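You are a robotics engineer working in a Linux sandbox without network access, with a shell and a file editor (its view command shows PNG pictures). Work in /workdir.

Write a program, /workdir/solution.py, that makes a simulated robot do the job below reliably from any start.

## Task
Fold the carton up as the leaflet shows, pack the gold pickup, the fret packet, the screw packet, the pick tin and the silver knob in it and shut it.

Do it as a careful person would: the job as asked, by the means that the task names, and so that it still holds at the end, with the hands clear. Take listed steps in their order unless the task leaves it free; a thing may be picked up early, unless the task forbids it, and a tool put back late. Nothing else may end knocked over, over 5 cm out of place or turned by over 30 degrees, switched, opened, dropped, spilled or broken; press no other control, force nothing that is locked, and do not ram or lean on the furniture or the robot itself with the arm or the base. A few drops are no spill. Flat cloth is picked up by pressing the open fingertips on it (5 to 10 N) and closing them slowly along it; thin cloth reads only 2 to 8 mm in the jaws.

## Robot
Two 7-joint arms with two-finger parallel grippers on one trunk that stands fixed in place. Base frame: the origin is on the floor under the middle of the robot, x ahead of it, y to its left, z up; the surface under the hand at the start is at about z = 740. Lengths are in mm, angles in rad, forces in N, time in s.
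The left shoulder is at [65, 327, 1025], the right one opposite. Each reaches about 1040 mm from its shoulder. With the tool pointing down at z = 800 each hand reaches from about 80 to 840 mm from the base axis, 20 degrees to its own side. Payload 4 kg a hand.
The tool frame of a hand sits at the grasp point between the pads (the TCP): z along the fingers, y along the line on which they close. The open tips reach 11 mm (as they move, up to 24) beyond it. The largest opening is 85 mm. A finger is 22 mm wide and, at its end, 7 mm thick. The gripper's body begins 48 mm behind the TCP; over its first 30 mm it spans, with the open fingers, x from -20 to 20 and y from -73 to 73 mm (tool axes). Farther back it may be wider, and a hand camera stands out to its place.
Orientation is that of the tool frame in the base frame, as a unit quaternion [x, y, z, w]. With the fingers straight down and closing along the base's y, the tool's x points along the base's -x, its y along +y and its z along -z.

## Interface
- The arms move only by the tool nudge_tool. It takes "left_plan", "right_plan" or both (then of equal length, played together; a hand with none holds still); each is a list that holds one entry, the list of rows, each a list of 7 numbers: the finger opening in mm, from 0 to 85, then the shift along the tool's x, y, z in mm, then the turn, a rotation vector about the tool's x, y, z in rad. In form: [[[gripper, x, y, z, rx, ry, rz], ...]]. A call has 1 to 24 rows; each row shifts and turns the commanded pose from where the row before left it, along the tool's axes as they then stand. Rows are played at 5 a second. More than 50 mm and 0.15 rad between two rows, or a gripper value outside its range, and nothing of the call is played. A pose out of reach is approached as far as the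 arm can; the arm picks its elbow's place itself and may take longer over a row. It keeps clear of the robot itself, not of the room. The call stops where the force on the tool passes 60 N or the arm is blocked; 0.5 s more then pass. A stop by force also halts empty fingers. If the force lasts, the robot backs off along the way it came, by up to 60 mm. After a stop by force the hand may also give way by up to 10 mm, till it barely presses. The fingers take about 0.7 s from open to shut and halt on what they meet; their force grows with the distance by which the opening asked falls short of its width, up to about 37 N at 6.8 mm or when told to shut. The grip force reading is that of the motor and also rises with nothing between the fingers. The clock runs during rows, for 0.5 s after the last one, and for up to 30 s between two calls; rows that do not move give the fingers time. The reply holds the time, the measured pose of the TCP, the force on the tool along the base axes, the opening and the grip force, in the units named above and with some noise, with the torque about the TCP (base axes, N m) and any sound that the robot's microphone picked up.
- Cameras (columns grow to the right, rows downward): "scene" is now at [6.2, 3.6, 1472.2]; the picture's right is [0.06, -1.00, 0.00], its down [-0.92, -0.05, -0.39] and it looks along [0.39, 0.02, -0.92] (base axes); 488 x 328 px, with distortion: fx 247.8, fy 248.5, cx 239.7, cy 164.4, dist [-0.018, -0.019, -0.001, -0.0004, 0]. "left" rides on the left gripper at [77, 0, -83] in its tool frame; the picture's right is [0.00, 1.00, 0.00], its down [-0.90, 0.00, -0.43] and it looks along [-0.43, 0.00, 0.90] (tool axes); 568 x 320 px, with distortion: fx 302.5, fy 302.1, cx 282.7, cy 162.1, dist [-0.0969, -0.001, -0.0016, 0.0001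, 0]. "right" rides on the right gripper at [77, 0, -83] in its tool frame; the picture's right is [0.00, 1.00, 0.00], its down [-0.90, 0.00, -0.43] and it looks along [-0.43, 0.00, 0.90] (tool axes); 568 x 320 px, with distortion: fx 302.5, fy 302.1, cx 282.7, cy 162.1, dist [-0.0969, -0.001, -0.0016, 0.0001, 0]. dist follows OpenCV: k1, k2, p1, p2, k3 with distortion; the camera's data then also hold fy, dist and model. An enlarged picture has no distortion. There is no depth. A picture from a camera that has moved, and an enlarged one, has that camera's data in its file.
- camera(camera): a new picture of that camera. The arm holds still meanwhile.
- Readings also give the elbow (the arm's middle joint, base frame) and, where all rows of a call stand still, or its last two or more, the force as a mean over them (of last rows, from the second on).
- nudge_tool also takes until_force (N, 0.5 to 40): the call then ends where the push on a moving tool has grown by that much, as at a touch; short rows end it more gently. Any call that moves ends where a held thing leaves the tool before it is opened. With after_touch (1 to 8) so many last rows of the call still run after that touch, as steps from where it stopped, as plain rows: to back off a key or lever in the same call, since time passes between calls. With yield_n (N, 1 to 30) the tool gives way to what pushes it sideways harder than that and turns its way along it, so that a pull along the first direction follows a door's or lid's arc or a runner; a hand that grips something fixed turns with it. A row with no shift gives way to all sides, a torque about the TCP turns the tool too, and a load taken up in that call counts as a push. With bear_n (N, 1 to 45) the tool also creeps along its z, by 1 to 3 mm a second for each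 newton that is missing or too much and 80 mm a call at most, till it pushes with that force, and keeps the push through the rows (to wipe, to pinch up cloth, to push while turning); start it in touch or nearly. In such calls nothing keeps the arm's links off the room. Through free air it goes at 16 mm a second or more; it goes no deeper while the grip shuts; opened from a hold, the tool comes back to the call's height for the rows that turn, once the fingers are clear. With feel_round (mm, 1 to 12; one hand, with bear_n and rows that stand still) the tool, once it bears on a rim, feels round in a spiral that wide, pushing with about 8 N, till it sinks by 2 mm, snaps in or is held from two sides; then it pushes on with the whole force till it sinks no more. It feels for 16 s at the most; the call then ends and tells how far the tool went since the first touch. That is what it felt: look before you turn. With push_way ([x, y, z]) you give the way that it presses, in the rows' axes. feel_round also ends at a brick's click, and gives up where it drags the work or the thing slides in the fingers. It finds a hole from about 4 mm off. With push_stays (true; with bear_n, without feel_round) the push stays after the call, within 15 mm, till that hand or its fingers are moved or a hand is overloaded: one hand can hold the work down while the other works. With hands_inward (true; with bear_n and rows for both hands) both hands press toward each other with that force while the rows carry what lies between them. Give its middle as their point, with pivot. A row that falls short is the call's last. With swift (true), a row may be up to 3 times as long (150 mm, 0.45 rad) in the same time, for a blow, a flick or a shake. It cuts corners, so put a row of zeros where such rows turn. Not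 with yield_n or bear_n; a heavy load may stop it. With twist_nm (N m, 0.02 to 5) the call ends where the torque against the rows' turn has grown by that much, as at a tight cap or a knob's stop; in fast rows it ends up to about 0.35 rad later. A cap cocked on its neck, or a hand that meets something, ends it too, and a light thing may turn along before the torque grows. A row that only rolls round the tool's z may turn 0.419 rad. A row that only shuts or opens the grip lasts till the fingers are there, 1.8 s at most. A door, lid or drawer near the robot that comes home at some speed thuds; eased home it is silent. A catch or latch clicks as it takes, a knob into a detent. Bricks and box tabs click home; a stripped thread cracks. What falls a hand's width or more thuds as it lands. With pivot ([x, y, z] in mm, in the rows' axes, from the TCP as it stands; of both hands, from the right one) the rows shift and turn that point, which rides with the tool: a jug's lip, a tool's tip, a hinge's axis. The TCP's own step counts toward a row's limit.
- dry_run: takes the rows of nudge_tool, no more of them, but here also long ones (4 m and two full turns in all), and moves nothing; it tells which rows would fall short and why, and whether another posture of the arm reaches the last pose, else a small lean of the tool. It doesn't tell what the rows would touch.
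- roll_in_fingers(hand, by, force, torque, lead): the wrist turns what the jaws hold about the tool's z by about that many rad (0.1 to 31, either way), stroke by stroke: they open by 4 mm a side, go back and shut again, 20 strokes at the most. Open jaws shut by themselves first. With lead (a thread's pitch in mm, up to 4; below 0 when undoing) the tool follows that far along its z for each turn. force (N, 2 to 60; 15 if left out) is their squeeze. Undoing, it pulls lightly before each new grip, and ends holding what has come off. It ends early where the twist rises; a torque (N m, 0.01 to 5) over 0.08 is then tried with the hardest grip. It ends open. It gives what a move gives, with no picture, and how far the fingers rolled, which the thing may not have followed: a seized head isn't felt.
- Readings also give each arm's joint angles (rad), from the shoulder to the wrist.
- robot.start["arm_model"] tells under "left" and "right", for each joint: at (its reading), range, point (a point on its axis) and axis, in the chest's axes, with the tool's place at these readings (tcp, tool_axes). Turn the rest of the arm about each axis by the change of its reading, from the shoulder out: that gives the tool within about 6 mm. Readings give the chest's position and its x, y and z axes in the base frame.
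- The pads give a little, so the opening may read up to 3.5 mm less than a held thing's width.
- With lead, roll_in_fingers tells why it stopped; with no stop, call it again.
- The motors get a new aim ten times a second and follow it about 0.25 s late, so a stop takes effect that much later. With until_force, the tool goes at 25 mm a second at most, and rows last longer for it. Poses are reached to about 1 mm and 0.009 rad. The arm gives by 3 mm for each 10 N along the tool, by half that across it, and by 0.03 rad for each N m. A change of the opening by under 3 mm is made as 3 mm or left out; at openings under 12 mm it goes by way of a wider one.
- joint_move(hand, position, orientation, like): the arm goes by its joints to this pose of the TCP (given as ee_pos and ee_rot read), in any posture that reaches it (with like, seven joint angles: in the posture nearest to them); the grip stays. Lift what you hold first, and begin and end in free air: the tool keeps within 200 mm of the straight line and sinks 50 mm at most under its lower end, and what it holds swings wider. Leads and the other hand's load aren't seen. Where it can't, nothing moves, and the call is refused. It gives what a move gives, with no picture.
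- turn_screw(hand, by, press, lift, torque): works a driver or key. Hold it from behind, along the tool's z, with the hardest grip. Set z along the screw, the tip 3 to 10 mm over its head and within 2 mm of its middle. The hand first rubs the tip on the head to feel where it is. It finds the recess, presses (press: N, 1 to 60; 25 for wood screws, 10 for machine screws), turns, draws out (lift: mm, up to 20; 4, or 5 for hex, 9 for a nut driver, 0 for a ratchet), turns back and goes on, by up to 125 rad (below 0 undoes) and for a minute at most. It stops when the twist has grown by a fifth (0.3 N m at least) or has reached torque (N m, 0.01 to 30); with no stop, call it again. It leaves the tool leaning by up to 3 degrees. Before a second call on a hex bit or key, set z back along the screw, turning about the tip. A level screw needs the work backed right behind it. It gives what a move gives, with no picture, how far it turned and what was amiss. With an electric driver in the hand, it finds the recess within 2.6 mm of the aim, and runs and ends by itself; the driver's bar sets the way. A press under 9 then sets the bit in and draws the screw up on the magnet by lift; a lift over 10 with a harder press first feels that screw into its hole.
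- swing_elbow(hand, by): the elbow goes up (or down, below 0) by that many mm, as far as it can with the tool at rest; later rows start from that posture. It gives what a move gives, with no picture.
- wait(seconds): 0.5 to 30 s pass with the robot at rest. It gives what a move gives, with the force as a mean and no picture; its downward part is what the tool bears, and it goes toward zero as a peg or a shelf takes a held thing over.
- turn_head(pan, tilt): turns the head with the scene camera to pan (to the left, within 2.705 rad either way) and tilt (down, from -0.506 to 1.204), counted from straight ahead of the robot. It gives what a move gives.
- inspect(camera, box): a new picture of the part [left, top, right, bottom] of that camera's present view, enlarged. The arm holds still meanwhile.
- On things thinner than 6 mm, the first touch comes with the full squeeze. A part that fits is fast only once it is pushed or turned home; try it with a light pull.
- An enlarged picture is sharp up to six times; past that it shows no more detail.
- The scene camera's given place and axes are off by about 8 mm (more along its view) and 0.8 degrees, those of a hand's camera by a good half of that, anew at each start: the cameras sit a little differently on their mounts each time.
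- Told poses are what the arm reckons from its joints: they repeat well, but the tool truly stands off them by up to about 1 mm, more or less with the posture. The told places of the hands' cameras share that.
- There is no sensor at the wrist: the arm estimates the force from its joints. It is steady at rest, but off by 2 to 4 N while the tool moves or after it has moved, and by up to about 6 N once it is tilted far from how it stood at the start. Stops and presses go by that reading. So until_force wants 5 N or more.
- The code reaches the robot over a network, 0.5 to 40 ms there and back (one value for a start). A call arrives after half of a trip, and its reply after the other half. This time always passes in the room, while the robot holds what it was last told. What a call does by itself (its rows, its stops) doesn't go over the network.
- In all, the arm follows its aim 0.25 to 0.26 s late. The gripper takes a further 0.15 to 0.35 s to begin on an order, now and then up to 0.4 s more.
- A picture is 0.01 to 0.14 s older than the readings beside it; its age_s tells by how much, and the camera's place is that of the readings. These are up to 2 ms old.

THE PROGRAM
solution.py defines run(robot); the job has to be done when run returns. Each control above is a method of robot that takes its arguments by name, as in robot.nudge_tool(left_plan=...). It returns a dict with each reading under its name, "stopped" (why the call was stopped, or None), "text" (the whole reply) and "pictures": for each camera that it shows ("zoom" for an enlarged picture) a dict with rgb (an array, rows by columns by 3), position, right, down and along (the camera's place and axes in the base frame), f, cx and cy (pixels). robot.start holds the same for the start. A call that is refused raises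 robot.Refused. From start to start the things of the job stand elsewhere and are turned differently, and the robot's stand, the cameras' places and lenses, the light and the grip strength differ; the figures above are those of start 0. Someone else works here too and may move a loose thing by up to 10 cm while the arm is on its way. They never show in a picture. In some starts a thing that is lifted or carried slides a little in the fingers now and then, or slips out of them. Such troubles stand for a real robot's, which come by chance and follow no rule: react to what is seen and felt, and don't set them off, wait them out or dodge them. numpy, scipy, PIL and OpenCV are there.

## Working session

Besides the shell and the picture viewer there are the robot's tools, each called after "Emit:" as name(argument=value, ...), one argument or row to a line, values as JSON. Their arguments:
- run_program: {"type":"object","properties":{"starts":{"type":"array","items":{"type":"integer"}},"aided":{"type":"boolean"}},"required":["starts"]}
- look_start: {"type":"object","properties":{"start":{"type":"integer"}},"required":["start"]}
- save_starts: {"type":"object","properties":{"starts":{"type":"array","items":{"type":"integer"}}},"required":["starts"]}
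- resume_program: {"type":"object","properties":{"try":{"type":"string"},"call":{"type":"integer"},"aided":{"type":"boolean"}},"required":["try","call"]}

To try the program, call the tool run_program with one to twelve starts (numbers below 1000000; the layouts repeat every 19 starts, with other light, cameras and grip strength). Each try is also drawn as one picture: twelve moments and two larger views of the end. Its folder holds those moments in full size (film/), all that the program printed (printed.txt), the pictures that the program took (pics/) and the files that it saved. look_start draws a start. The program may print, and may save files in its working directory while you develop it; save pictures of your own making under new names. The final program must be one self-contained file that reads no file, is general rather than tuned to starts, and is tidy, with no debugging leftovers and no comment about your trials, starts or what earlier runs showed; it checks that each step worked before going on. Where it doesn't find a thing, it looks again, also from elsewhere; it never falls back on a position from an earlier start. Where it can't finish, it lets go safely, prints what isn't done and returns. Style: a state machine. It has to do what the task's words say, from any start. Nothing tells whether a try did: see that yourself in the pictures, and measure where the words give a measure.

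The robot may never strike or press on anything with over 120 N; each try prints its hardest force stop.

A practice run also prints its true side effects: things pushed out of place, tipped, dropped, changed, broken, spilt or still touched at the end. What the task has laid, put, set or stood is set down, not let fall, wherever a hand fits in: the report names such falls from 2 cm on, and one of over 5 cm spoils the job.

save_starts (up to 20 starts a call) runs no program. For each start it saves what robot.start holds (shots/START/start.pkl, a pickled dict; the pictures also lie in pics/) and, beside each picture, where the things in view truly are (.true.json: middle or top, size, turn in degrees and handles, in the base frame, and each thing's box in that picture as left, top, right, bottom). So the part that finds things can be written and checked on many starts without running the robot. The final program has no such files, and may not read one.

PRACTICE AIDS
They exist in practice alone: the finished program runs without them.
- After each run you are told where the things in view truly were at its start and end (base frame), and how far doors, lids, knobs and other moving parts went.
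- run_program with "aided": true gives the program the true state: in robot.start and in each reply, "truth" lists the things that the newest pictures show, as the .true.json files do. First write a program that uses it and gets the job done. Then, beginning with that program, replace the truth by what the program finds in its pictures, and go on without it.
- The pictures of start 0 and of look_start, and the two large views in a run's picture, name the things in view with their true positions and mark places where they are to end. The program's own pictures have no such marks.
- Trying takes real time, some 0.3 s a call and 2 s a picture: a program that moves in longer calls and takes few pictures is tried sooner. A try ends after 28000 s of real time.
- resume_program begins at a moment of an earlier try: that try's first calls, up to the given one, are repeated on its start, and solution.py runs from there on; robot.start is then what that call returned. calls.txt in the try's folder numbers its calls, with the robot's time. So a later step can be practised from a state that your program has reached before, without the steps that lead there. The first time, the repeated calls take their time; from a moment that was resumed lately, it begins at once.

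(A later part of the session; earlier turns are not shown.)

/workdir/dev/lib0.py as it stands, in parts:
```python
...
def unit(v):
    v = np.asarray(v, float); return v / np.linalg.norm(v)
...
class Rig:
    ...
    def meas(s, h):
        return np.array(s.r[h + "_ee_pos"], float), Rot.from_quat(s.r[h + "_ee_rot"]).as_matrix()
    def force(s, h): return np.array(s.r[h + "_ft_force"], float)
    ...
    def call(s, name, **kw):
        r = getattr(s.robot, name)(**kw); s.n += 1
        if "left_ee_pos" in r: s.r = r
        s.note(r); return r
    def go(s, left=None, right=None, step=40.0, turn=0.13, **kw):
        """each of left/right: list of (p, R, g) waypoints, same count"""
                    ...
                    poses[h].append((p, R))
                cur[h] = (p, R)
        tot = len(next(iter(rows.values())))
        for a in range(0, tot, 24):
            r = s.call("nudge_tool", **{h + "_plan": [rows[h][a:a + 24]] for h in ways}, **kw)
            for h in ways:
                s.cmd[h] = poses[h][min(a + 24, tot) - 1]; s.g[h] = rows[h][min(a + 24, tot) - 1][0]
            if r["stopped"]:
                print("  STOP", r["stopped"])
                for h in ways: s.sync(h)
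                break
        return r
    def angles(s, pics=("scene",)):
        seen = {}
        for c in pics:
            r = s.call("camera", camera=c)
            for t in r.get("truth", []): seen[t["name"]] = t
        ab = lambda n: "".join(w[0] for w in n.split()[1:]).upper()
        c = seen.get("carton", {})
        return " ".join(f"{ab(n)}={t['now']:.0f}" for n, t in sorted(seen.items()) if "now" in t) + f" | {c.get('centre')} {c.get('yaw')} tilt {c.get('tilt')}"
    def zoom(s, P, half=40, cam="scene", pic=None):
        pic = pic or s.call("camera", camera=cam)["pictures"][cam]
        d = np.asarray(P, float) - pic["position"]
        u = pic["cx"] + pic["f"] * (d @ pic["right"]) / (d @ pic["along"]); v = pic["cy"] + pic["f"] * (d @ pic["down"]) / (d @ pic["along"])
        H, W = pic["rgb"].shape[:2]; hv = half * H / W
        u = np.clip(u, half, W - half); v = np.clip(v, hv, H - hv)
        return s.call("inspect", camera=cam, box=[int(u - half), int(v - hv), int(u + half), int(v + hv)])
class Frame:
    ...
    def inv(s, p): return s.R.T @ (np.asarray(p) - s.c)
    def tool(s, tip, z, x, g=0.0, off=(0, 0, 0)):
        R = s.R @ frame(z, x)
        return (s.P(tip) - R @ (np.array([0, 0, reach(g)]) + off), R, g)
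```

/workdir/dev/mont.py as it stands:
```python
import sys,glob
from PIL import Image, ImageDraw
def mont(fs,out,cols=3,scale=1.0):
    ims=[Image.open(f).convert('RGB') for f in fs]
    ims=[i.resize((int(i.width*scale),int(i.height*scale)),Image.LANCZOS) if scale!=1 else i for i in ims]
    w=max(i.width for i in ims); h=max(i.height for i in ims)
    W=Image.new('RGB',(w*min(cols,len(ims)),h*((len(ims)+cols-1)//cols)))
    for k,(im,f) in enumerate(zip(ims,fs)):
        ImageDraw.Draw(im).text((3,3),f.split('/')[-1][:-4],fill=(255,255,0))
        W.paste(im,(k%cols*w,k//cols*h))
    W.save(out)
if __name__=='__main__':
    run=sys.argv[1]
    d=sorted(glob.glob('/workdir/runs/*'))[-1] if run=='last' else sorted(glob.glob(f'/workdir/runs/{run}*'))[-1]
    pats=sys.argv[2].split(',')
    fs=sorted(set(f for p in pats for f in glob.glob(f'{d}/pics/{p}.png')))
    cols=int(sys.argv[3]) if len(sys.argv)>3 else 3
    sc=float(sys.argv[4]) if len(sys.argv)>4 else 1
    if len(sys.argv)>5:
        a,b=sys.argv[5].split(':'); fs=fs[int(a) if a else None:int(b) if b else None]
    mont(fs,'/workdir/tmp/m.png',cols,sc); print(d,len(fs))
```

View /workdir/tmp/m.png

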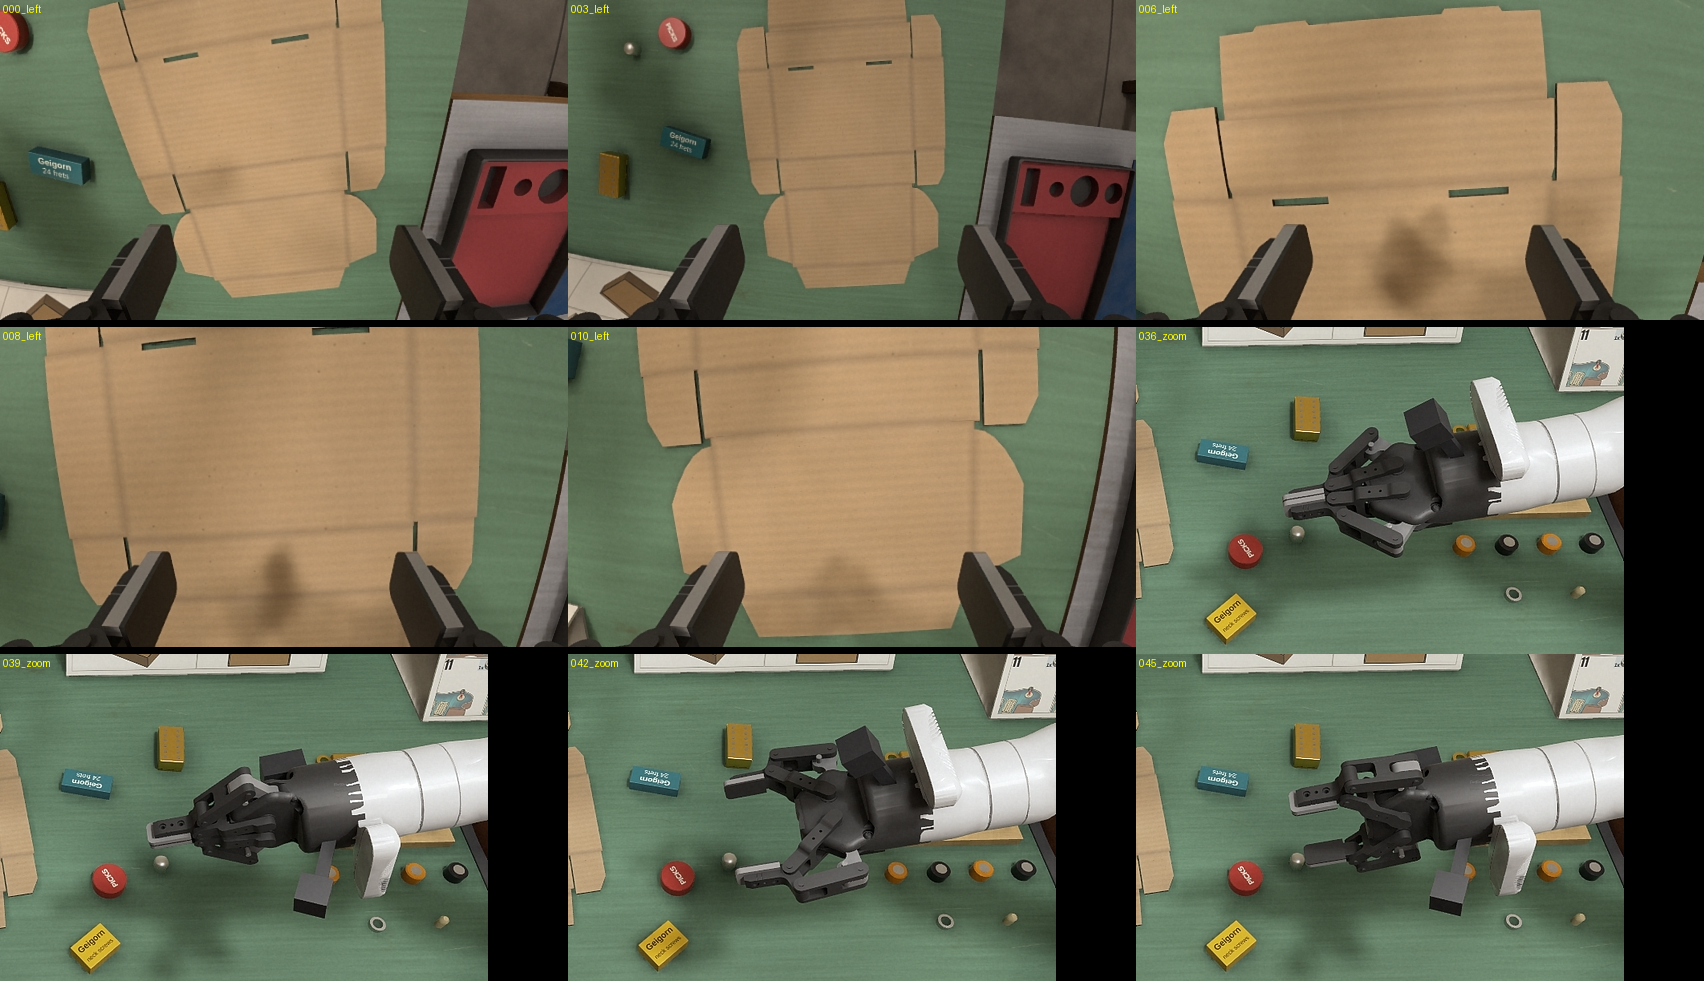

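```bash
cd /workdir; cat > dev/rect.py <<'E'
import json,numpy as np,cv2
from PIL import Image
def load(f):
    p=json.load(open(f+'.json')); p={k:(np.array(v) if isinstance(v,list) else v) for k,v in p.items()}
    p['rgb']=np.array(Image.open(f+'.png').convert('RGB')); return p
def project(p,P):
    d=P-p['position']; z=d@p['along']; x=d@p['right']/z; y=d@p['down']/z
    if 'dist' in p:
        k1,k2,p1,p2,k3=p['dist']; r=x*x+y*y; k=1+r*(k1+r*(k2+r*k3))
        x,y=x*k+2*p1*x*y+p2*(r+2*x*x),y*k+p1*(r+2*y*y)+2*p2*x*y
        x=np.where(r>2,1e3,x)
    return np.stack([p['cx']+p['f']*x,p['cy']+p.get('fy',p['f'])*y],-1)
def rect(p,c,yaw,x0,x1,y0,y1,s=3,z=743):
    X,Y=np.meshgrid(np.arange(x0,x1,1/s),np.arange(y1,y0,-1/s)); a=np.radians(yaw)
    P=np.stack([c[0]+X*np.cos(a)-Y*np.sin(a),c[1]+X*np.sin(a)+Y*np.cos(a),0*X+z],-1)
    uv=project(p,P).astype(np.float32)
    return cv2.remap(p['rgb'],uv[...,0],uv[...,1],cv2.INTER_CUBIC)
def grid(im,x0,x1,y0,y1,s,st=20):
    im=im.copy(); o=im.copy()
    for x in range(int(np.ceil(x0/st))*st,x1,st):
        u=int((x-x0)*s); cv2.line(o,(u,0),(u,im.shape[0]),(0,0,255),1); cv2.putText(im,str(x),(u+1,10),0,0.35,(255,255,255)); cv2.putText(o,str(x),(u+1,10),0,0.35,(255,255,255))
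    for y in range(int(np.ceil(y0/st))*st,y1,st):
        v=int((y1-y)*s); cv2.line(o,(0,v),(im.shape[1],v),(0,0,255),1); cv2.putText(im,str(y),(0,v-1),0,0.35,(255,255,255)); cv2.putText(o,str(y),(0,v-1),0,0.35,(255,255,255))
    return cv2.addWeighted(im,0.7,o,0.3,0)
E
python3 - <<'E'
import sys; sys.path.insert(0,'dev')
from rect import *
d='runs/004_start14/pics/'
a=grid(rect(load(d+'006_left'),(511,166),-81.7,-170,170,-190,-40,4),-170,170,-190,-40,4)
b=grid(rect(load(d+'010_left'),(511,166),-81.7,-170,170,55,300,4),-170,170,55,300,4)
Image.fromarray(np.vstack([b,a])).save('tmp/m.png')
E
```

```text
(no output)
```

View /workdir/tmp/m.png

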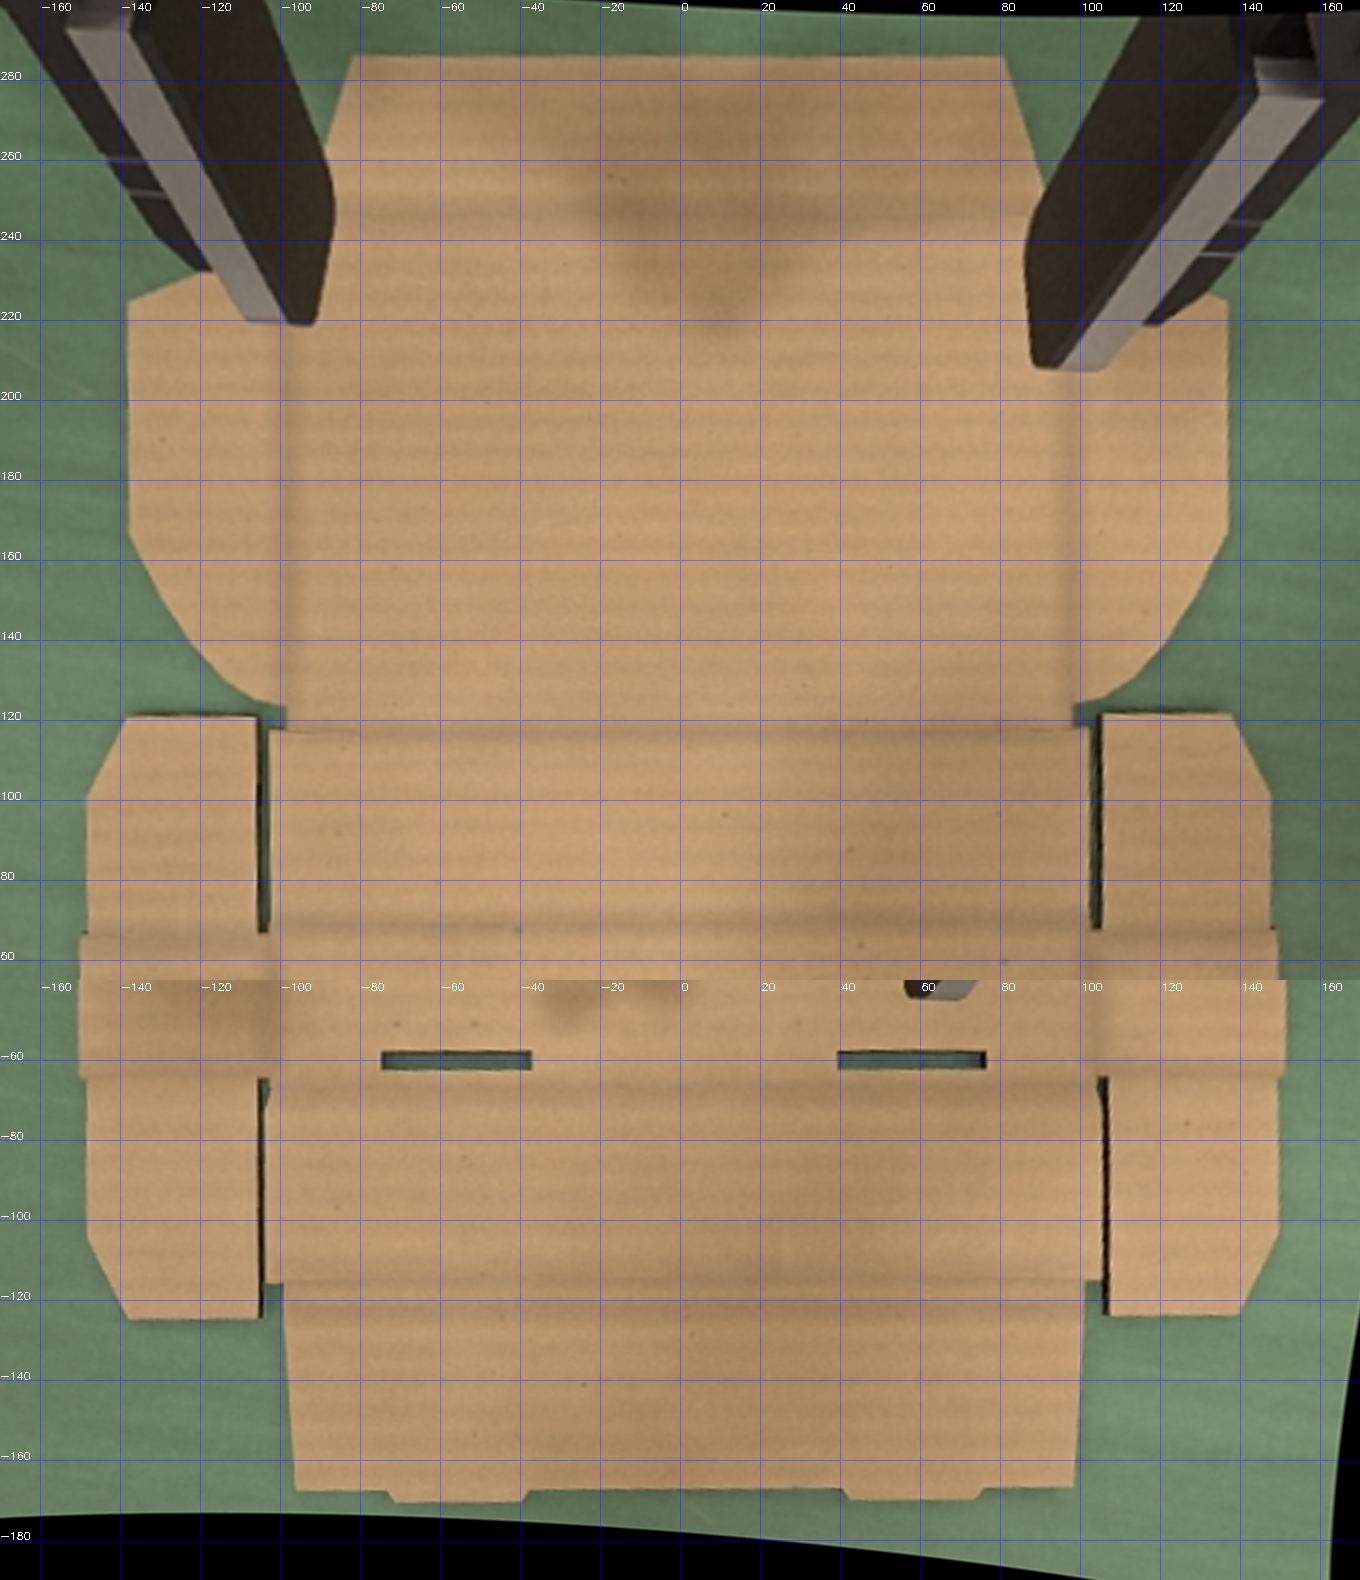

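```bash
cd /workdir; cat > dev/e2.py <<'E'
def run(robot):
    g = Rig(robot)
    t = g.truth["carton"]; C = Frame(t["centre"], -81.7)
    zl = unit([0.5, 0, -1])
    L = lambda z: C.tool([-50, 20, z], zl, [0, -1, 0])
    Rt = lambda x, z, y=0: C.tool([x, y, z], [0, 0, -1], [0, -1, 0], off=np.array([0, 7.0, 0]))
    g.go(left=[L(60)], right=[Rt(160, 60)])
    g.go(left=[L(15)], right=[Rt(160, 10)])
    g.go(left=[L(-5)], step=5, until_force=6)
    p, R = g.cmd["left"]; g.go(left=[(p - [0, 0, 4], R, 0)] * 3); print("press", g.force("left"))
    g.go(right=[Rt(160, 0.5)] * 2); print(g.force("right"), C.inv(g.meas("right")[0]))
    for x in (151, 150, 149, 148, 147):
        g.go(right=[Rt(x, 0.5)] * 3); print(x, C.R.T @ g.force("right"), C.inv(g.meas("right")[0]), C.R.T @ g.force("left"))
    r0 = 147 - 101.5
    def arc(a): return Rt(101.5 + r0 * np.cos(np.radians(a)), 0.5 + r0 * np.sin(np.radians(a)))
    for a0, a1 in ((0, 5), (5, 10), (10, 20), (20, 30), (30, 45)):
        g.go(right=[arc(a) for a in np.linspace(a0, a1, 4)[1:]] + [arc(a1)] * 2)
        print(a1, C.R.T @ g.force("right"), C.inv(g.meas("right")[0]), g.angles())
    g.zoom(C.P(110, 0, 20), 60)
    for x in (120, 103):
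        g.go(right=[Rt(x, 30)] * 3, step=5)
        print(x, C.R.T @ g.force("right"), g.angles())
    g.go(right=[Rt(170, 30)], step=10)
    print("released", g.angles())
    g.call("wait", seconds=10)
    print("released", g.angles())
    g.zoom(C.P(110, 0, 20), 60)
E
cat dev/lib0.py dev/e2.py > solution.py
```

```text
(no output)
```

Emit:
run_program(
  starts=[14],
  aided=true,
)

```text
start 14: the program ran to its end; ended at 37 s after 32 calls; force stops 0; side effects: spares is still touched; picture: runs/005_start14/film.png
truly, at the start (base frame, mm): carton middle [511.0, 166.0, 741.0], turned -82.0 degrees; gold pickup middle [638.0, -194.0, 751.0], turned -97.0 degrees; carton inside top [512.0, 167.0, 743.0], turned -82.0 degrees; fret packet middle [576.0, -67.0, 749.0], turned 77.0 degrees; screw packet middle [324.0, -63.0, 750.0], turned -50.0 degrees; pick tin middle [418.0, -87.0, 748.0], turned 30.0 degrees; silver knob middle [441.0, -157.0, 750.0], turned 164.0 degrees; carton left side middle [492.0, 290.0, 741.0], turned to 0.0 degrees (shut 90.0, open 0.0); carton front wall middle [419.0, 153.0, 741.0], turned to -0.0 degrees (shut 90.0, open 0.0); carton back wall middle [602.0, 180.0, 741.0], turned to -0.0 degrees (shut 90.0, open 0.0); carton wall top middle [392.0, 149.0, 741.0], turned to -0.0 degrees (shut 90.0, open 0.0); carton left front ear middle [399.0, 276.0, 741.0], turned to -0.0 degrees (shut 90.0, open 0.0); carton left back ear middle [584.0, 303.0, 741.0], turned to 0.0 degrees (shut 90.0, open 0.0); carton inner wall middle [366.0, 145.0, 741.0], turned to 0.0 degrees (shut 90.0, open 0.0); carton right side middle [529.0, 43.0, 741.0], turned to 0.0 degrees (shut 90.0, open 0.0); carton lid middle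 [689.0, 193.0, 741.0], turned to -0.0 degrees (shut 90.0, open 0.0)
truly, at the end (base frame, mm): carton middle [511.0, 166.0, 741.0], turned -82.0 degrees; gold pickup middle [638.0, -194.0, 751.0], turned -97.0 degrees; carton inside top [512.0, 167.0, 743.0], turned -82.0 degrees; fret packet middle [576.0, -67.0, 749.0], turned 77.0 degrees; screw packet middle [324.0, -63.0, 750.0], turned -50.0 degrees; pick tin middle [418.0, -87.0, 748.0], turned 30.0 degrees; silver knob middle [441.0, -157.0, 750.0], turned 164.0 degrees; carton left side middle [493.0, 290.0, 742.0], turned to 0.0 degrees (shut 90.0, open 0.0); carton right side middle [529.0, 43.0, 742.0], turned to 0.0 degrees (shut 90.0, open 0.0); carton back wall middle [602.0, 180.0, 741.0], turned to 0.0 degrees (shut 90.0, open 0.0); carton left back ear middle [584.0, 303.0, 742.0], turned to 0.0 degrees (shut 90.0, open 0.0); carton right back ear middle [620.0, 56.0, 742.0], turned to 0.0 degrees (shut 90.0, open 0.0); carton right front ear middle [435.0, 29.0, 742.0], turned to -0.0 degrees (shut 90.0, open 0.0); carton front wall middle [419.0, 153.0, 742.0], turned to -0.0 degrees (shut 90.0, open 0.0); carton left front ear middle [399.0, 276.0, 742.0], turned to -0.0 degrees (shut 90.0, open 0.0); carton wall top middle [392.0, 149.0, 742.0], turned to -0.0 degrees (shut 90.0, open 0.0)
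truly, parts that move: carton left side turns from 90 (shut) to 0 (open) degrees: 0 at the start, 0 to 0 on the way, 0 at the end; carton front wall turns from 90 (shut) to 0 (open) degrees: -0 at the start, -0 to -0 on the way, -0 at the end; carton back wall turns from 90 (shut) to 0 (open) degrees: -0 at the start, -0 to -0 on the way, 0 at the end; carton wall top turns from 90 (shut) to 0 (open) degrees: -0 at the start, -0 to -0 on the way, -0 at the end; carton left front ear turns from 90 (shut) to 0 (open) degrees: -0 at the start, -0 to -0 on the way, -0 at the end; carton left back ear turns from 90 (shut) to 0 (open) degrees: 0 at the start, 0 to 0 on the way, 0 at the end; carton inner wall turns from 90 (shut) to 0 (open) degrees: 0 at the start, 0 to 0 on the way, 0 at the end; carton right side turns from 90 (shut) to 0 (open) degrees: 0 at the start, 0 to 0 on the way, 0 at the end
  STOP stopped in row 4 (left hand): the force on the tool changed by as much as was asked; the commanded pose now lies on the row's line, as far along as the tool got
press [-2.7 -0.2  6.6]
[ 0.6 -1.1 -1.4] [167.5   0.4  24.7]
151 [ 0.9  0.7 -0.8] [158.2  -0.2  25.2] [-0.4 -2.6  6.7]
150 [ 1.3  0.5 -0.2] [157.2  -0.2  25. ] [-0.3 -2.9  7.7]
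149 [ 0.7  0.7 -0.2] [156.2  -0.3  25.1] [-0.3 -2.8  7.7]
148 [0.5 0.8 0.2] [155.4  -0.4  25.1] [-0.3 -2.8  7.7]
147 [ 2.3 -0.3  0.8] [154.2  -0.5  25.1] [-0.4 -2.8  7.8]
5 [ 0.9  0.7 -1.3] [154.5   0.5  29. ] BW=0 FW=-0 LBE=0 LFE=-0 LS=0 RBE=0 RFE=-0 RS=0 WT=-0 | [511.0, 166.0, 741.0] -82.0 tilt 0
10 [ 0.9 -0.9 -0.7] [153.7  -0.4  33. ] BW=0 FW=-0 LBE=0 LFE=-0 LS=0 RBE=0 RFE=-0 RS=0 WT=-0 | [511.0, 166.0, 741.0] -82.0 tilt 0
20 [ 0.4 -0.8 -0.4] [151.5   0.1  40.2] BW=0 FW=-0 LBE=0 LFE=-0 LS=0 RBE=0 RFE=-0 RS=0 WT=-0 | [511.0, 166.0, 741.0] -82.0 tilt 0
30 [ 1.7  0.6 -1.1] [148.6   0.1  48. ] BW=0 FW=-0 LBE=0 LFE=-0 LS=0 RBE=0 RFE=-0 RS=0 WT=-0 | [511.0, 166.0, 741.0] -82.0 tilt 0
45 [ 1.4 -0.2 -0.2] [141.1   0.3  57. ] BW=0 FW=-0 LBE=0 LFE=-0 LS=0 RBE=0 RFE=-0 RS=0 WT=-0 | [511.0, 166.0, 741.0] -82.0 tilt 0
120 [ 0.5 -0.6 -0.7] BW=0 FW=-0 LBE=0 LFE=-0 LS=0 RBE=0 RFE=-0 RS=0 WT=-0 | [511.0, 166.0, 741.0] -82.0 tilt 0
103 [ 0.8  0.1 -1.1] BW=0 FW=-0 LBE=0 LFE=-0 LS=0 RBE=0 RFE=-0 RS=0 WT=-0 | [511.0, 166.0, 741.0] -82.0 tilt 0
released BW=0 FW=-0 LBE=0 LFE=-0 LS=0 RBE=0 RFE=-0 RS=0 WT=-0 | [511.0, 166.0, 741.0] -82.0 tilt 0
released BW=0 FW=-0 LBE=0 LFE=-0 LS=0 RBE=0 RFE=-0 RS=0 WT=-0 | [511.0, 166.0, 741.0] -82.0 tilt 0
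```

```bash
cd /workdir; d=$(ls -d runs/* | tail -1); cat $d/printed.txt; python3 dev/mont.py last '*zoom' 2 1.5
```

```text
  STOP stopped in row 4 (left hand): the force on the tool changed by as much as was asked; the commanded pose now lies on the row's line, as far along as the tool got
press [-2.7 -0.2  6.6]
[ 0.6 -1.1 -1.4] [167.5   0.4  24.7]
151 [ 0.9  0.7 -0.8] [158.2  -0.2  25.2] [-0.4 -2.6  6.7]
150 [ 1.3  0.5 -0.2] [157.2  -0.2  25. ] [-0.3 -2.9  7.7]
149 [ 0.7  0.7 -0.2] [156.2  -0.3  25.1] [-0.3 -2.8  7.7]
148 [0.5 0.8 0.2] [155.4  -0.4  25.1] [-0.3 -2.8  7.7]
147 [ 2.3 -0.3  0.8] [154.2  -0.5  25.1] [-0.4 -2.8  7.8]
5 [ 0.9  0.7 -1.3] [154.5   0.5  29. ] BW=0 FW=-0 LBE=0 LFE=-0 LS=0 RBE=0 RFE=-0 RS=0 WT=-0 | [511.0, 166.0, 741.0] -82.0 tilt 0
10 [ 0.9 -0.9 -0.7] [153.7  -0.4  33. ] BW=0 FW=-0 LBE=0 LFE=-0 LS=0 RBE=0 RFE=-0 RS=0 WT=-0 | [511.0, 166.0, 741.0] -82.0 tilt 0
20 [ 0.4 -0.8 -0.4] [151.5   0.1  40.2] BW=0 FW=-0 LBE=0 LFE=-0 LS=0 RBE=0 RFE=-0 RS=0 WT=-0 | [511.0, 166.0, 741.0] -82.0 tilt 0
30 [ 1.7  0.6 -1.1] [148.6   0.1  48. ] BW=0 FW=-0 LBE=0 LFE=-0 LS=0 RBE=0 RFE=-0 RS=0 WT=-0 | [511.0, 166.0, 741.0] -82.0 tilt 0
45 [ 1.4 -0.2 -0.2] [141.1   0.3  57. ] BW=0 FW=-0 LBE=0 LFE=-0 LS=0 RBE=0 RFE=-0 RS=0 WT=-0 | [511.0, 166.0, 741.0] -82.0 tilt 0
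120 [ 0.5 -0.6 -0.7] BW=0 FW=-0 LBE=0 LFE=-0 LS=0 RBE=0 RFE=-0 RS=0 WT=-0 | [511.0, 166.0, 741.0] -82.0 tilt 0
103 [ 0.8  0.1 -1.1] BW=0 FW=-0 LBE=0 LFE=-0 LS=0 RBE=0 RFE=-0 RS=0 WT=-0 | [511.0, 166.0, 741.0] -82.0 tilt 0
released BW=0 FW=-0 LBE=0 LFE=-0 LS=0 RBE=0 RFE=-0 RS=0 WT=-0 | [511.0, 166.0, 741.0] -82.0 tilt 0
released BW=0 FW=-0 LBE=0 LFE=-0 LS=0 RBE=0 RFE=-0 RS=0 WT=-0 | [511.0, 166.0, 741.0] -82.0 tilt 0
/workdir/runs/005_start14 2
```

View /workdir/tmp/m.png

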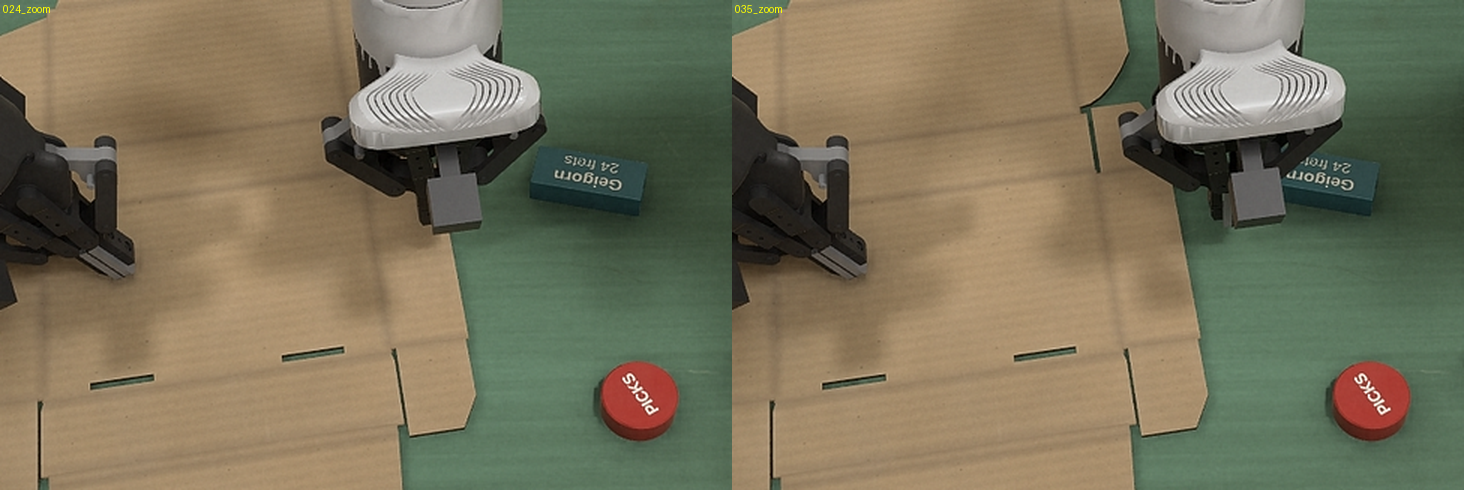

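```bash
cd /workdir; python3 - <<'E'
s=open('dev/lib0.py').read()
s=s.replace('print("  STOP", r["stopped"])','print("  STOP", r["stopped"][:70]) if "as was asked" not in r["stopped"] else None')
s=s.replace('''return " ".join(f"{ab(n)}={t['now']:.0f}" for n, t in sorted(seen.items()) if "now" in t)''','''return " ".join(f"{ab(n)}={t['now']:.0f}" for n, t in sorted(seen.items()) if abs(t.get("now", 0)) > 0.4)''')
open('dev/lib0.py','w').write(s)
E
cat > dev/e2.py <<'E'
def run(robot):
    g = Rig(robot); t0=time.time()
    t = g.truth["carton"]; C = Frame(t["centre"], -81.7)
    zl = unit([0.5, 0, -1])
    L = lambda z: C.tool([-50, 20, z], zl, [0, -1, 0])
    Rt = lambda x, z, y=0: C.tool([x, y, z], [0, 0, -1], [0, -1, 0], off=np.array([0, 7.0, 0]))
    g.go(left=[L(60), L(15)], right=[Rt(160, 60), Rt(160, 10)])
    g.go(left=[L(-5)], step=5, until_force=6)
    p, R = g.cmd["left"]; g.go(left=[(p - [0, 0, 7], R, 0)] * 3); print("press", g.force("left"))
    g.go(right=[Rt(160, 0.5)] * 2)
    for x in (148, 147, 146, 145, 144):
        g.go(right=[Rt(x, 0.5)] * 3); f = C.R.T @ g.force("right"); print(x, f, C.inv(g.meas("right")[0]), C.R.T @ g.force("left"))
        if f[0] > 7: break
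    r0 = x - 101.5
    def arc(a): return Rt(101.5 + r0 * np.cos(np.radians(a)), 0.5 + r0 * np.sin(np.radians(a)))
    for a0, a1 in ((0, 8), (8, 20), (20, 40)):
        g.go(right=[arc(a) for a in np.linspace(a0, a1, 4)[1:]] + [arc(a1)] * 2)
        print(a1, C.R.T @ g.force("right"), C.inv(g.meas("right")[0]), g.angles())
    g.zoom(C.P(110, 0, 20), 60)
    for x in (120, 103):
        g.go(right=[Rt(x, 28)] * 3, step=5)
        print(x, C.R.T @ g.force("right"), g.angles())
    g.go(right=[Rt(170, 30)], step=10)
    print("released", g.angles())
    g.call("wait", seconds=5)
    print("released", g.angles(), time.time()-t0)
E
cat dev/lib0.py dev/e2.py > solution.py
```

```text
(no output)
```

Emit:
run_program(
  starts=[14,33],
  aided=true,
)

```text
start 14: the program ran to its end; ended at 27 s after 25 calls; force stops 0; side effects: spares is still touched; picture: runs/006_start14/film.png
truly, at the start (base frame, mm): carton middle [511.0, 166.0, 741.0], turned -82.0 degrees; gold pickup middle [638.0, -194.0, 751.0], turned -97.0 degrees; carton inside top [512.0, 167.0, 743.0], turned -82.0 degrees; fret packet middle [576.0, -67.0, 749.0], turned 77.0 degrees; screw packet middle [324.0, -63.0, 750.0], turned -50.0 degrees; pick tin middle [418.0, -87.0, 748.0], turned 30.0 degrees; silver knob middle [441.0, -157.0, 750.0], turned 164.0 degrees; carton left side middle [492.0, 290.0, 741.0], turned to 0.0 degrees (shut 90.0, open 0.0); carton front wall middle [419.0, 153.0, 741.0], turned to -0.0 degrees (shut 90.0, open 0.0); carton back wall middle [602.0, 180.0, 741.0], turned to -0.0 degrees (shut 90.0, open 0.0); carton wall top middle [392.0, 149.0, 741.0], turned to -0.0 degrees (shut 90.0, open 0.0); carton left front ear middle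 [399.0, 276.0, 741.0], turned to -0.0 degrees (shut 90.0, open 0.0); carton left back ear middle [584.0, 303.0, 741.0], turned to 0.0 degrees (shut 90.0, open 0.0); carton inner wall middle [366.0, 145.0, 741.0], turned to 0.0 degrees (shut 90.0, open 0.0); carton right side middle [529.0, 43.0, 741.0], turned to 0.0 degrees (shut 90.0, open 0.0); carton lid middle [689.0, 193.0, 741.0], turned to -0.0 degrees (shut 90.0, open 0.0)
truly, at the end (base frame, mm): carton middle [511.0, 166.0, 741.0], turned -82.0 degrees; gold pickup middle [638.0, -194.0, 751.0], turned -97.0 degrees; carton inside top [512.0, 167.0, 743.0], turned -82.0 degrees; fret packet middle [576.0, -67.0, 749.0], turned 77.0 degrees; screw packet middle [324.0, -63.0, 750.0], turned -50.0 degrees; pick tin middle [418.0, -87.0, 748.0], turned 30.0 degrees; silver knob middle [441.0, -157.0, 750.0], turned 164.0 degrees; carton left side middle [493.0, 290.0, 741.0], turned to 0.0 degrees (shut 90.0, open 0.0); carton right side middle [529.0, 43.0, 742.0], turned to 0.0 degrees (shut 90.0, open 0.0); carton back wall middle [603.0, 180.0, 741.0], turned to 0.0 degrees (shut 90.0, open 0.0); carton left back ear middle [584.0, 303.0, 741.0], turned to 0.0 degrees (shut 90.0, open 0.0); carton right back ear middle [620.0, 56.0, 742.0], turned to 0.1 degrees (shut 90.0, open 0.0); carton right front ear middle [435.0, 29.0, 742.0], turned to 0.0 degrees (shut 90.0, open 0.0); carton front wall middle [419.0, 153.0, 742.0], turned to -0.0 degrees (shut 90.0, open 0.0); carton left front ear middle [399.0, 276.0, 742.0], turned to -0.0 degrees (shut 90.0, open 0.0); carton wall top middle [392.0, 149.0, 742.0], turned to -0.0 degrees (shut 90.0, open 0.0)
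truly, parts that move: carton left side turns from 90 (shut) to 0 (open) degrees: 0 at the start, 0 to 0 on the way, 0 at the end; carton front wall turns from 90 (shut) to 0 (open) degrees: -0 at the start, -0 to -0 on the way, -0 at the end; carton back wall turns from 90 (shut) to 0 (open) degrees: -0 at the start, -0 to -0 on the way, 0 at the end; carton wall top turns from 90 (shut) to 0 (open) degrees: -0 at the start, -0 to -0 on the way, -0 at the end; carton left front ear turns from 90 (shut) to 0 (open) degrees: -0 at the start, -0 to -0 on the way, -0 at the end; carton left back ear turns from 90 (shut) to 0 (open) degrees: 0 at the start, 0 to 0 on the way, 0 at the end; carton inner wall turns from 90 (shut) to 0 (open) degrees: 0 at the start, 0 to 0 on the way, 0 at the end; carton right side turns from 90 (shut) to 0 (open) degrees: 0 at the start, 0 to 0 on the way, 0 at the end
press [-3.3  2.1 11.9]
148 [ 1.  -0.9  0.4] [155.2  -0.7  24.8] [-2.6 -2.8 12. ]
147 [ 0.9 -0.8 -0.9] [154.3  -1.   25. ] [-2.5 -2.9 12. ]
146 [1.7 0.5 0.3] [153.4  -0.9  25.5] [-2.5 -2.9 12. ]
145 [ 1.5 -0.8  3.5] [152.7  -0.8  26.7] [-2.5 -2.7 11.9]
144 [ 2.2 -1.2  4.9] [152.2  -0.7  26.9] [-2.5 -2.7 11.9]
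8 [ 0.7  0.8 -1.5] [150.9  -0.7  30.7]  | [511.0, 166.0, 741.0] -82.0 tilt 0
20 [-0.6  0.5 -0.8] [148.7  -0.4  40.1]  | [511.0, 166.0, 741.0] -82.0 tilt 0
40 [0.3 0.8 0.4] [141.6  -0.4  52.3]  | [511.0, 166.0, 741.0] -82.0 tilt 0
120 [ 1.  -0.1 -1.2]  | [511.0, 166.0, 741.0] -82.0 tilt 0
103 [ 2.2  1.6 -0.4]  | [511.0, 166.0, 741.0] -82.0 tilt 0
released  | [511.0, 166.0, 741.0] -82.0 tilt 0
released  | [511.0, 166.0, 741.0] -82.0 tilt 0 67.60229659080505

start 33: the program ran to its end; ended at 27 s after 25 calls; force stops 0; side effects: spares is still touched; picture: runs/006_start33/film.png
truly, at the start (base frame, mm): carton middle [511.0, 166.0, 741.0], turned -82.0 degrees; gold pickup middle [638.0, -195.0, 751.0], turned -97.0 degrees; carton inside top [512.0, 166.0, 743.0], turned -82.0 degrees; fret packet middle [576.0, -68.0, 749.0], turned 77.0 degrees; screw packet middle [324.0, -63.0, 750.0], turned -50.0 degrees; pick tin middle [418.0, -88.0, 748.0], turned 30.0 degrees; silver knob middle [441.0, -158.0, 750.0], turned 164.0 degrees; carton back wall middle [602.0, 180.0, 741.0], turned to -0.0 degrees (shut 90.0, open 0.0); carton right side middle [529.0, 42.0, 741.0], turned to 0.0 degrees (shut 90.0, open 0.0); carton front wall middle [419.0, 153.0, 741.0], turned to -0.0 degrees (shut 90.0, open 0.0); carton right back ear middle [620.0, 56.0, 741.0], turned to 0.0 degrees (shut 90.0, open 0.0); carton wall top middle [392.0, 149.0, 741.0], turned to -0.0 degrees (shut 90.0, open 0.0); carton right front ear middle [435.0, 29.0, 741.0], turned to -0.0 degrees (shut 90.0, open 0.0); carton left side middle [493.0, 290.0, 741.0], turned to 0.0 degrees (shut 90.0, open 0.0); carton inner wall middle [366.0, 145.0, 741.0],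 turned to 0.0 degrees (shut 90.0, open 0.0); carton lid middle [689.0, 192.0, 741.0], turned to -0.0 degrees (shut 90.0, open 0.0)
truly, at the end (base frame, mm): carton middle [511.0, 166.0, 741.0], turned -82.0 degrees; gold pickup middle [638.0, -195.0, 751.0], turned -97.0 degrees; carton inside top [513.0, 166.0, 743.0], turned -82.0 degrees; fret packet middle [576.0, -68.0, 749.0], turned 77.0 degrees; screw packet middle [324.0, -63.0, 750.0], turned -50.0 degrees; pick tin middle [418.0, -88.0, 748.0], turned 30.0 degrees; silver knob middle [441.0, -158.0, 750.0], turned 164.0 degrees; carton left side middle [493.0, 290.0, 741.0], turned to 0.0 degrees (shut 90.0, open 0.0); carton right side middle [529.0, 42.0, 742.0], turned to 0.0 degrees (shut 90.0, open 0.0); carton back wall middle [603.0, 179.0, 741.0], turned to 0.0 degrees (shut 90.0, open 0.0); carton left back ear middle [584.0, 303.0, 742.0], turned to 0.0 degrees (shut 90.0, open 0.0); carton right back ear middle [620.0, 56.0, 742.0], turned to 0.0 degrees (shut 90.0, open 0.0); carton right front ear middle [435.0, 29.0, 742.0], turned to -0.0 degrees (shut 90.0, open 0.0); carton front wall middle [419.0, 153.0, 742.0], turned to -0.0 degrees (shut 90.0, open 0.0); carton left front ear middle [399.0, 276.0, 742.0], turned to -0.0 degrees (shut 90.0, open 0.0); carton wall top middle [392.0, 149.0, 742.0], turned to -0.0 degrees (shut 90.0, open 0.0)
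truly, parts that move: carton back wall turns from 90 (shut) to 0 (open) degrees: -0 at the start, -0 to -0 on the way, 0 at the end; carton right side turns from 90 (shut) to 0 (open) degrees: 0 at the start, 0 to 0 on the way, 0 at the end; carton front wall turns from 90 (shut) to 0 (open) degrees: -0 at the start, -0 to -0 on the way, -0 at the end; carton right back ear turns from 90 (shut) to 0 (open) degrees: 0 at the start, 0 to 0 on the way, 0 at the end; carton wall top turns from 90 (shut) to 0 (open) degrees: -0 at the start, -0 to -0 on the way, -0 at the end; carton right front ear turns from 90 (shut) to 0 (open) degrees: -0 at the start, -0 to -0 on the way, -0 at the end; carton left side turns from 90 (shut) to 0 (open) degrees: 0 at the start, 0 to 0 on the way, 0 at the end; carton inner wall turns from 90 (shut) to 0 (open) degrees: 0 at the start, 0 to 0 on the way, 0 at the end
press [-4.9  1.5 18. ]
148 [2. 1. 0.] [154.8  -1.4  25.2] [-2.3 -4.5 18.1]
147 [1.9 0.2 1.7] [154.   -0.3  25.3] [-2.1 -4.3 18. ]
146 [ 3.4 -0.3  3.2] [152.5  -0.3  26.5] [-1.5 -3.3 17. ]
145 [ 3.5 -0.   2.7] [151.9  -0.1  26.6] [-1.9 -3.1 17.3]
144 [3.5 0.7 1.5] [151.   -0.3  26.3] [-1.8 -3.2 17.3]
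8 [ 1.9  1.7 -1.5] [150.7  -0.6  31. ]  | [511.0, 166.0, 741.0] -82.0 tilt 0
20 [ 1.8 -0.2  1. ] [148.3  -0.3  39.9]  | [511.0, 166.0, 741.0] -82.0 tilt 0
40 [ 2.   0.5 -1. ] [140.4  -0.4  53.1]  | [511.0, 166.0, 741.0] -82.0 tilt 0
120 [ 0.7  1.7 -1.1]  | [511.0, 166.0, 741.0] -82.0 tilt 0
103 [2.5 0.3 0.2]  | [511.0, 166.0, 741.0] -82.0 tilt 0
released  | [511.0, 166.0, 741.0] -82.0 tilt 0
released  | [511.0, 166.0, 741.0] -82.0 tilt 0 67.89412689208984
```

```bash
cd /workdir; ls -l --time-style=full-iso runs/006*/calls.txt runs/006*/solution.py runs/006*/pics/000_left.png; cat > dev/e3.py <<'E'
def run(robot):
    g = Rig(robot); t0=time.time()
    t = g.truth["carton"]; C = Frame(t["centre"], -81.7)
    zl = unit([0.7, 0, -1])
    L = lambda z: C.tool([-60, 20, z], zl, [0, -1, 0])
    g.go(left=[L(60), L(15)], right=[C.tool([160, 0, 60], [0, 0, -1], [0, -1, 0])])
    g.go(left=[L(-5)], step=5, until_force=6)
    p, R = g.cmd["left"]; g.go(left=[(p - [0, 0, 8], R, 0)] * 3); print("press", g.force("left"))
    lean = lambda a: [-np.sin(np.radians(a)), 0, -np.cos(np.radians(a))]
    V = [("pad5", lean(5), [0, -1, 0], 85, (0, -42.5, 0)),
         ("pad20", lean(20), [0, -1, 0], 85, (0, -42.5, 0)),
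         ("pad35", lean(35), [0, -1, 0], 85, (0, -42.5, 0)),
         ("back30", lean(30), [0, -1, 0], 0, (0, 6, 0)),
         ("side0", lean(0), [1, 0, 0], 0, (-11, 0, 0)),
         ("side20", lean(20), [1, 0, 0], 0, (-11, 0, 0))]
    for name, z, x, gg, off in V:
        Rt = lambda X, Z: C.tool([X, 0, Z], z, x, gg, off=np.array(off))
        g.go(right=[Rt(158, 40), Rt(158, 14)])
        g.go(right=[Rt(158, -5)], step=5, until_force=5)
        z0 = 14 + g.meas("right")[0][2] - Rt(158, 14)[0][2]
        print(name, "z0", round(z0, 1))
        z0 += 0.3
        for X in (149, 147.5, 146, 144.5, 143):
            g.go(right=[Rt(X, z0)] * 3); f = C.R.T @ g.force("right"); print("  ", X, f, C.R.T @ (g.meas("right")[0] - g.cmd["right"][0]))
            if f[0] > 6: break
        r0 = X - 101.5
        def arc(a): return Rt(101.5 + r0 * np.cos(np.radians(a)), z0 + r0 * np.sin(np.radians(a)))
        g.go(right=[arc(a) for a in np.linspace(0, 15, 6)[1:]] + [arc(15)] * 2)
        print("  up", C.R.T @ g.force("right"), g.angles())
        g.go(right=[Rt(160, 12)])
E
cat dev/lib0.py dev/e3.py > solution.py
```

```text
-rw-r--r-- 1 agent agent    468 1970-01-01 00:00:00.000000000 +0000 runs/006_start14/calls.txt
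-rw-r--r-- 1 agent agent 231197 1970-01-01 00:00:00.000000000 +0000 runs/006_start14/pics/000_left.png
-rw-r--r-- 1 agent agent   5928 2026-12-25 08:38:03.553970246 +0000 runs/006_start14/solution.py
-rw-r--r-- 1 agent agent    468 1970-01-01 00:00:00.000000000 +0000 runs/006_start33/calls.txt
-rw-r--r-- 1 agent agent 201348 1970-01-01 00:00:00.000000000 +0000 runs/006_start33/pics/000_left.png
-rw-r--r-- 1 agent agent   5928 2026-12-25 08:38:07.360532565 +0000 runs/006_start33/solution.py
```

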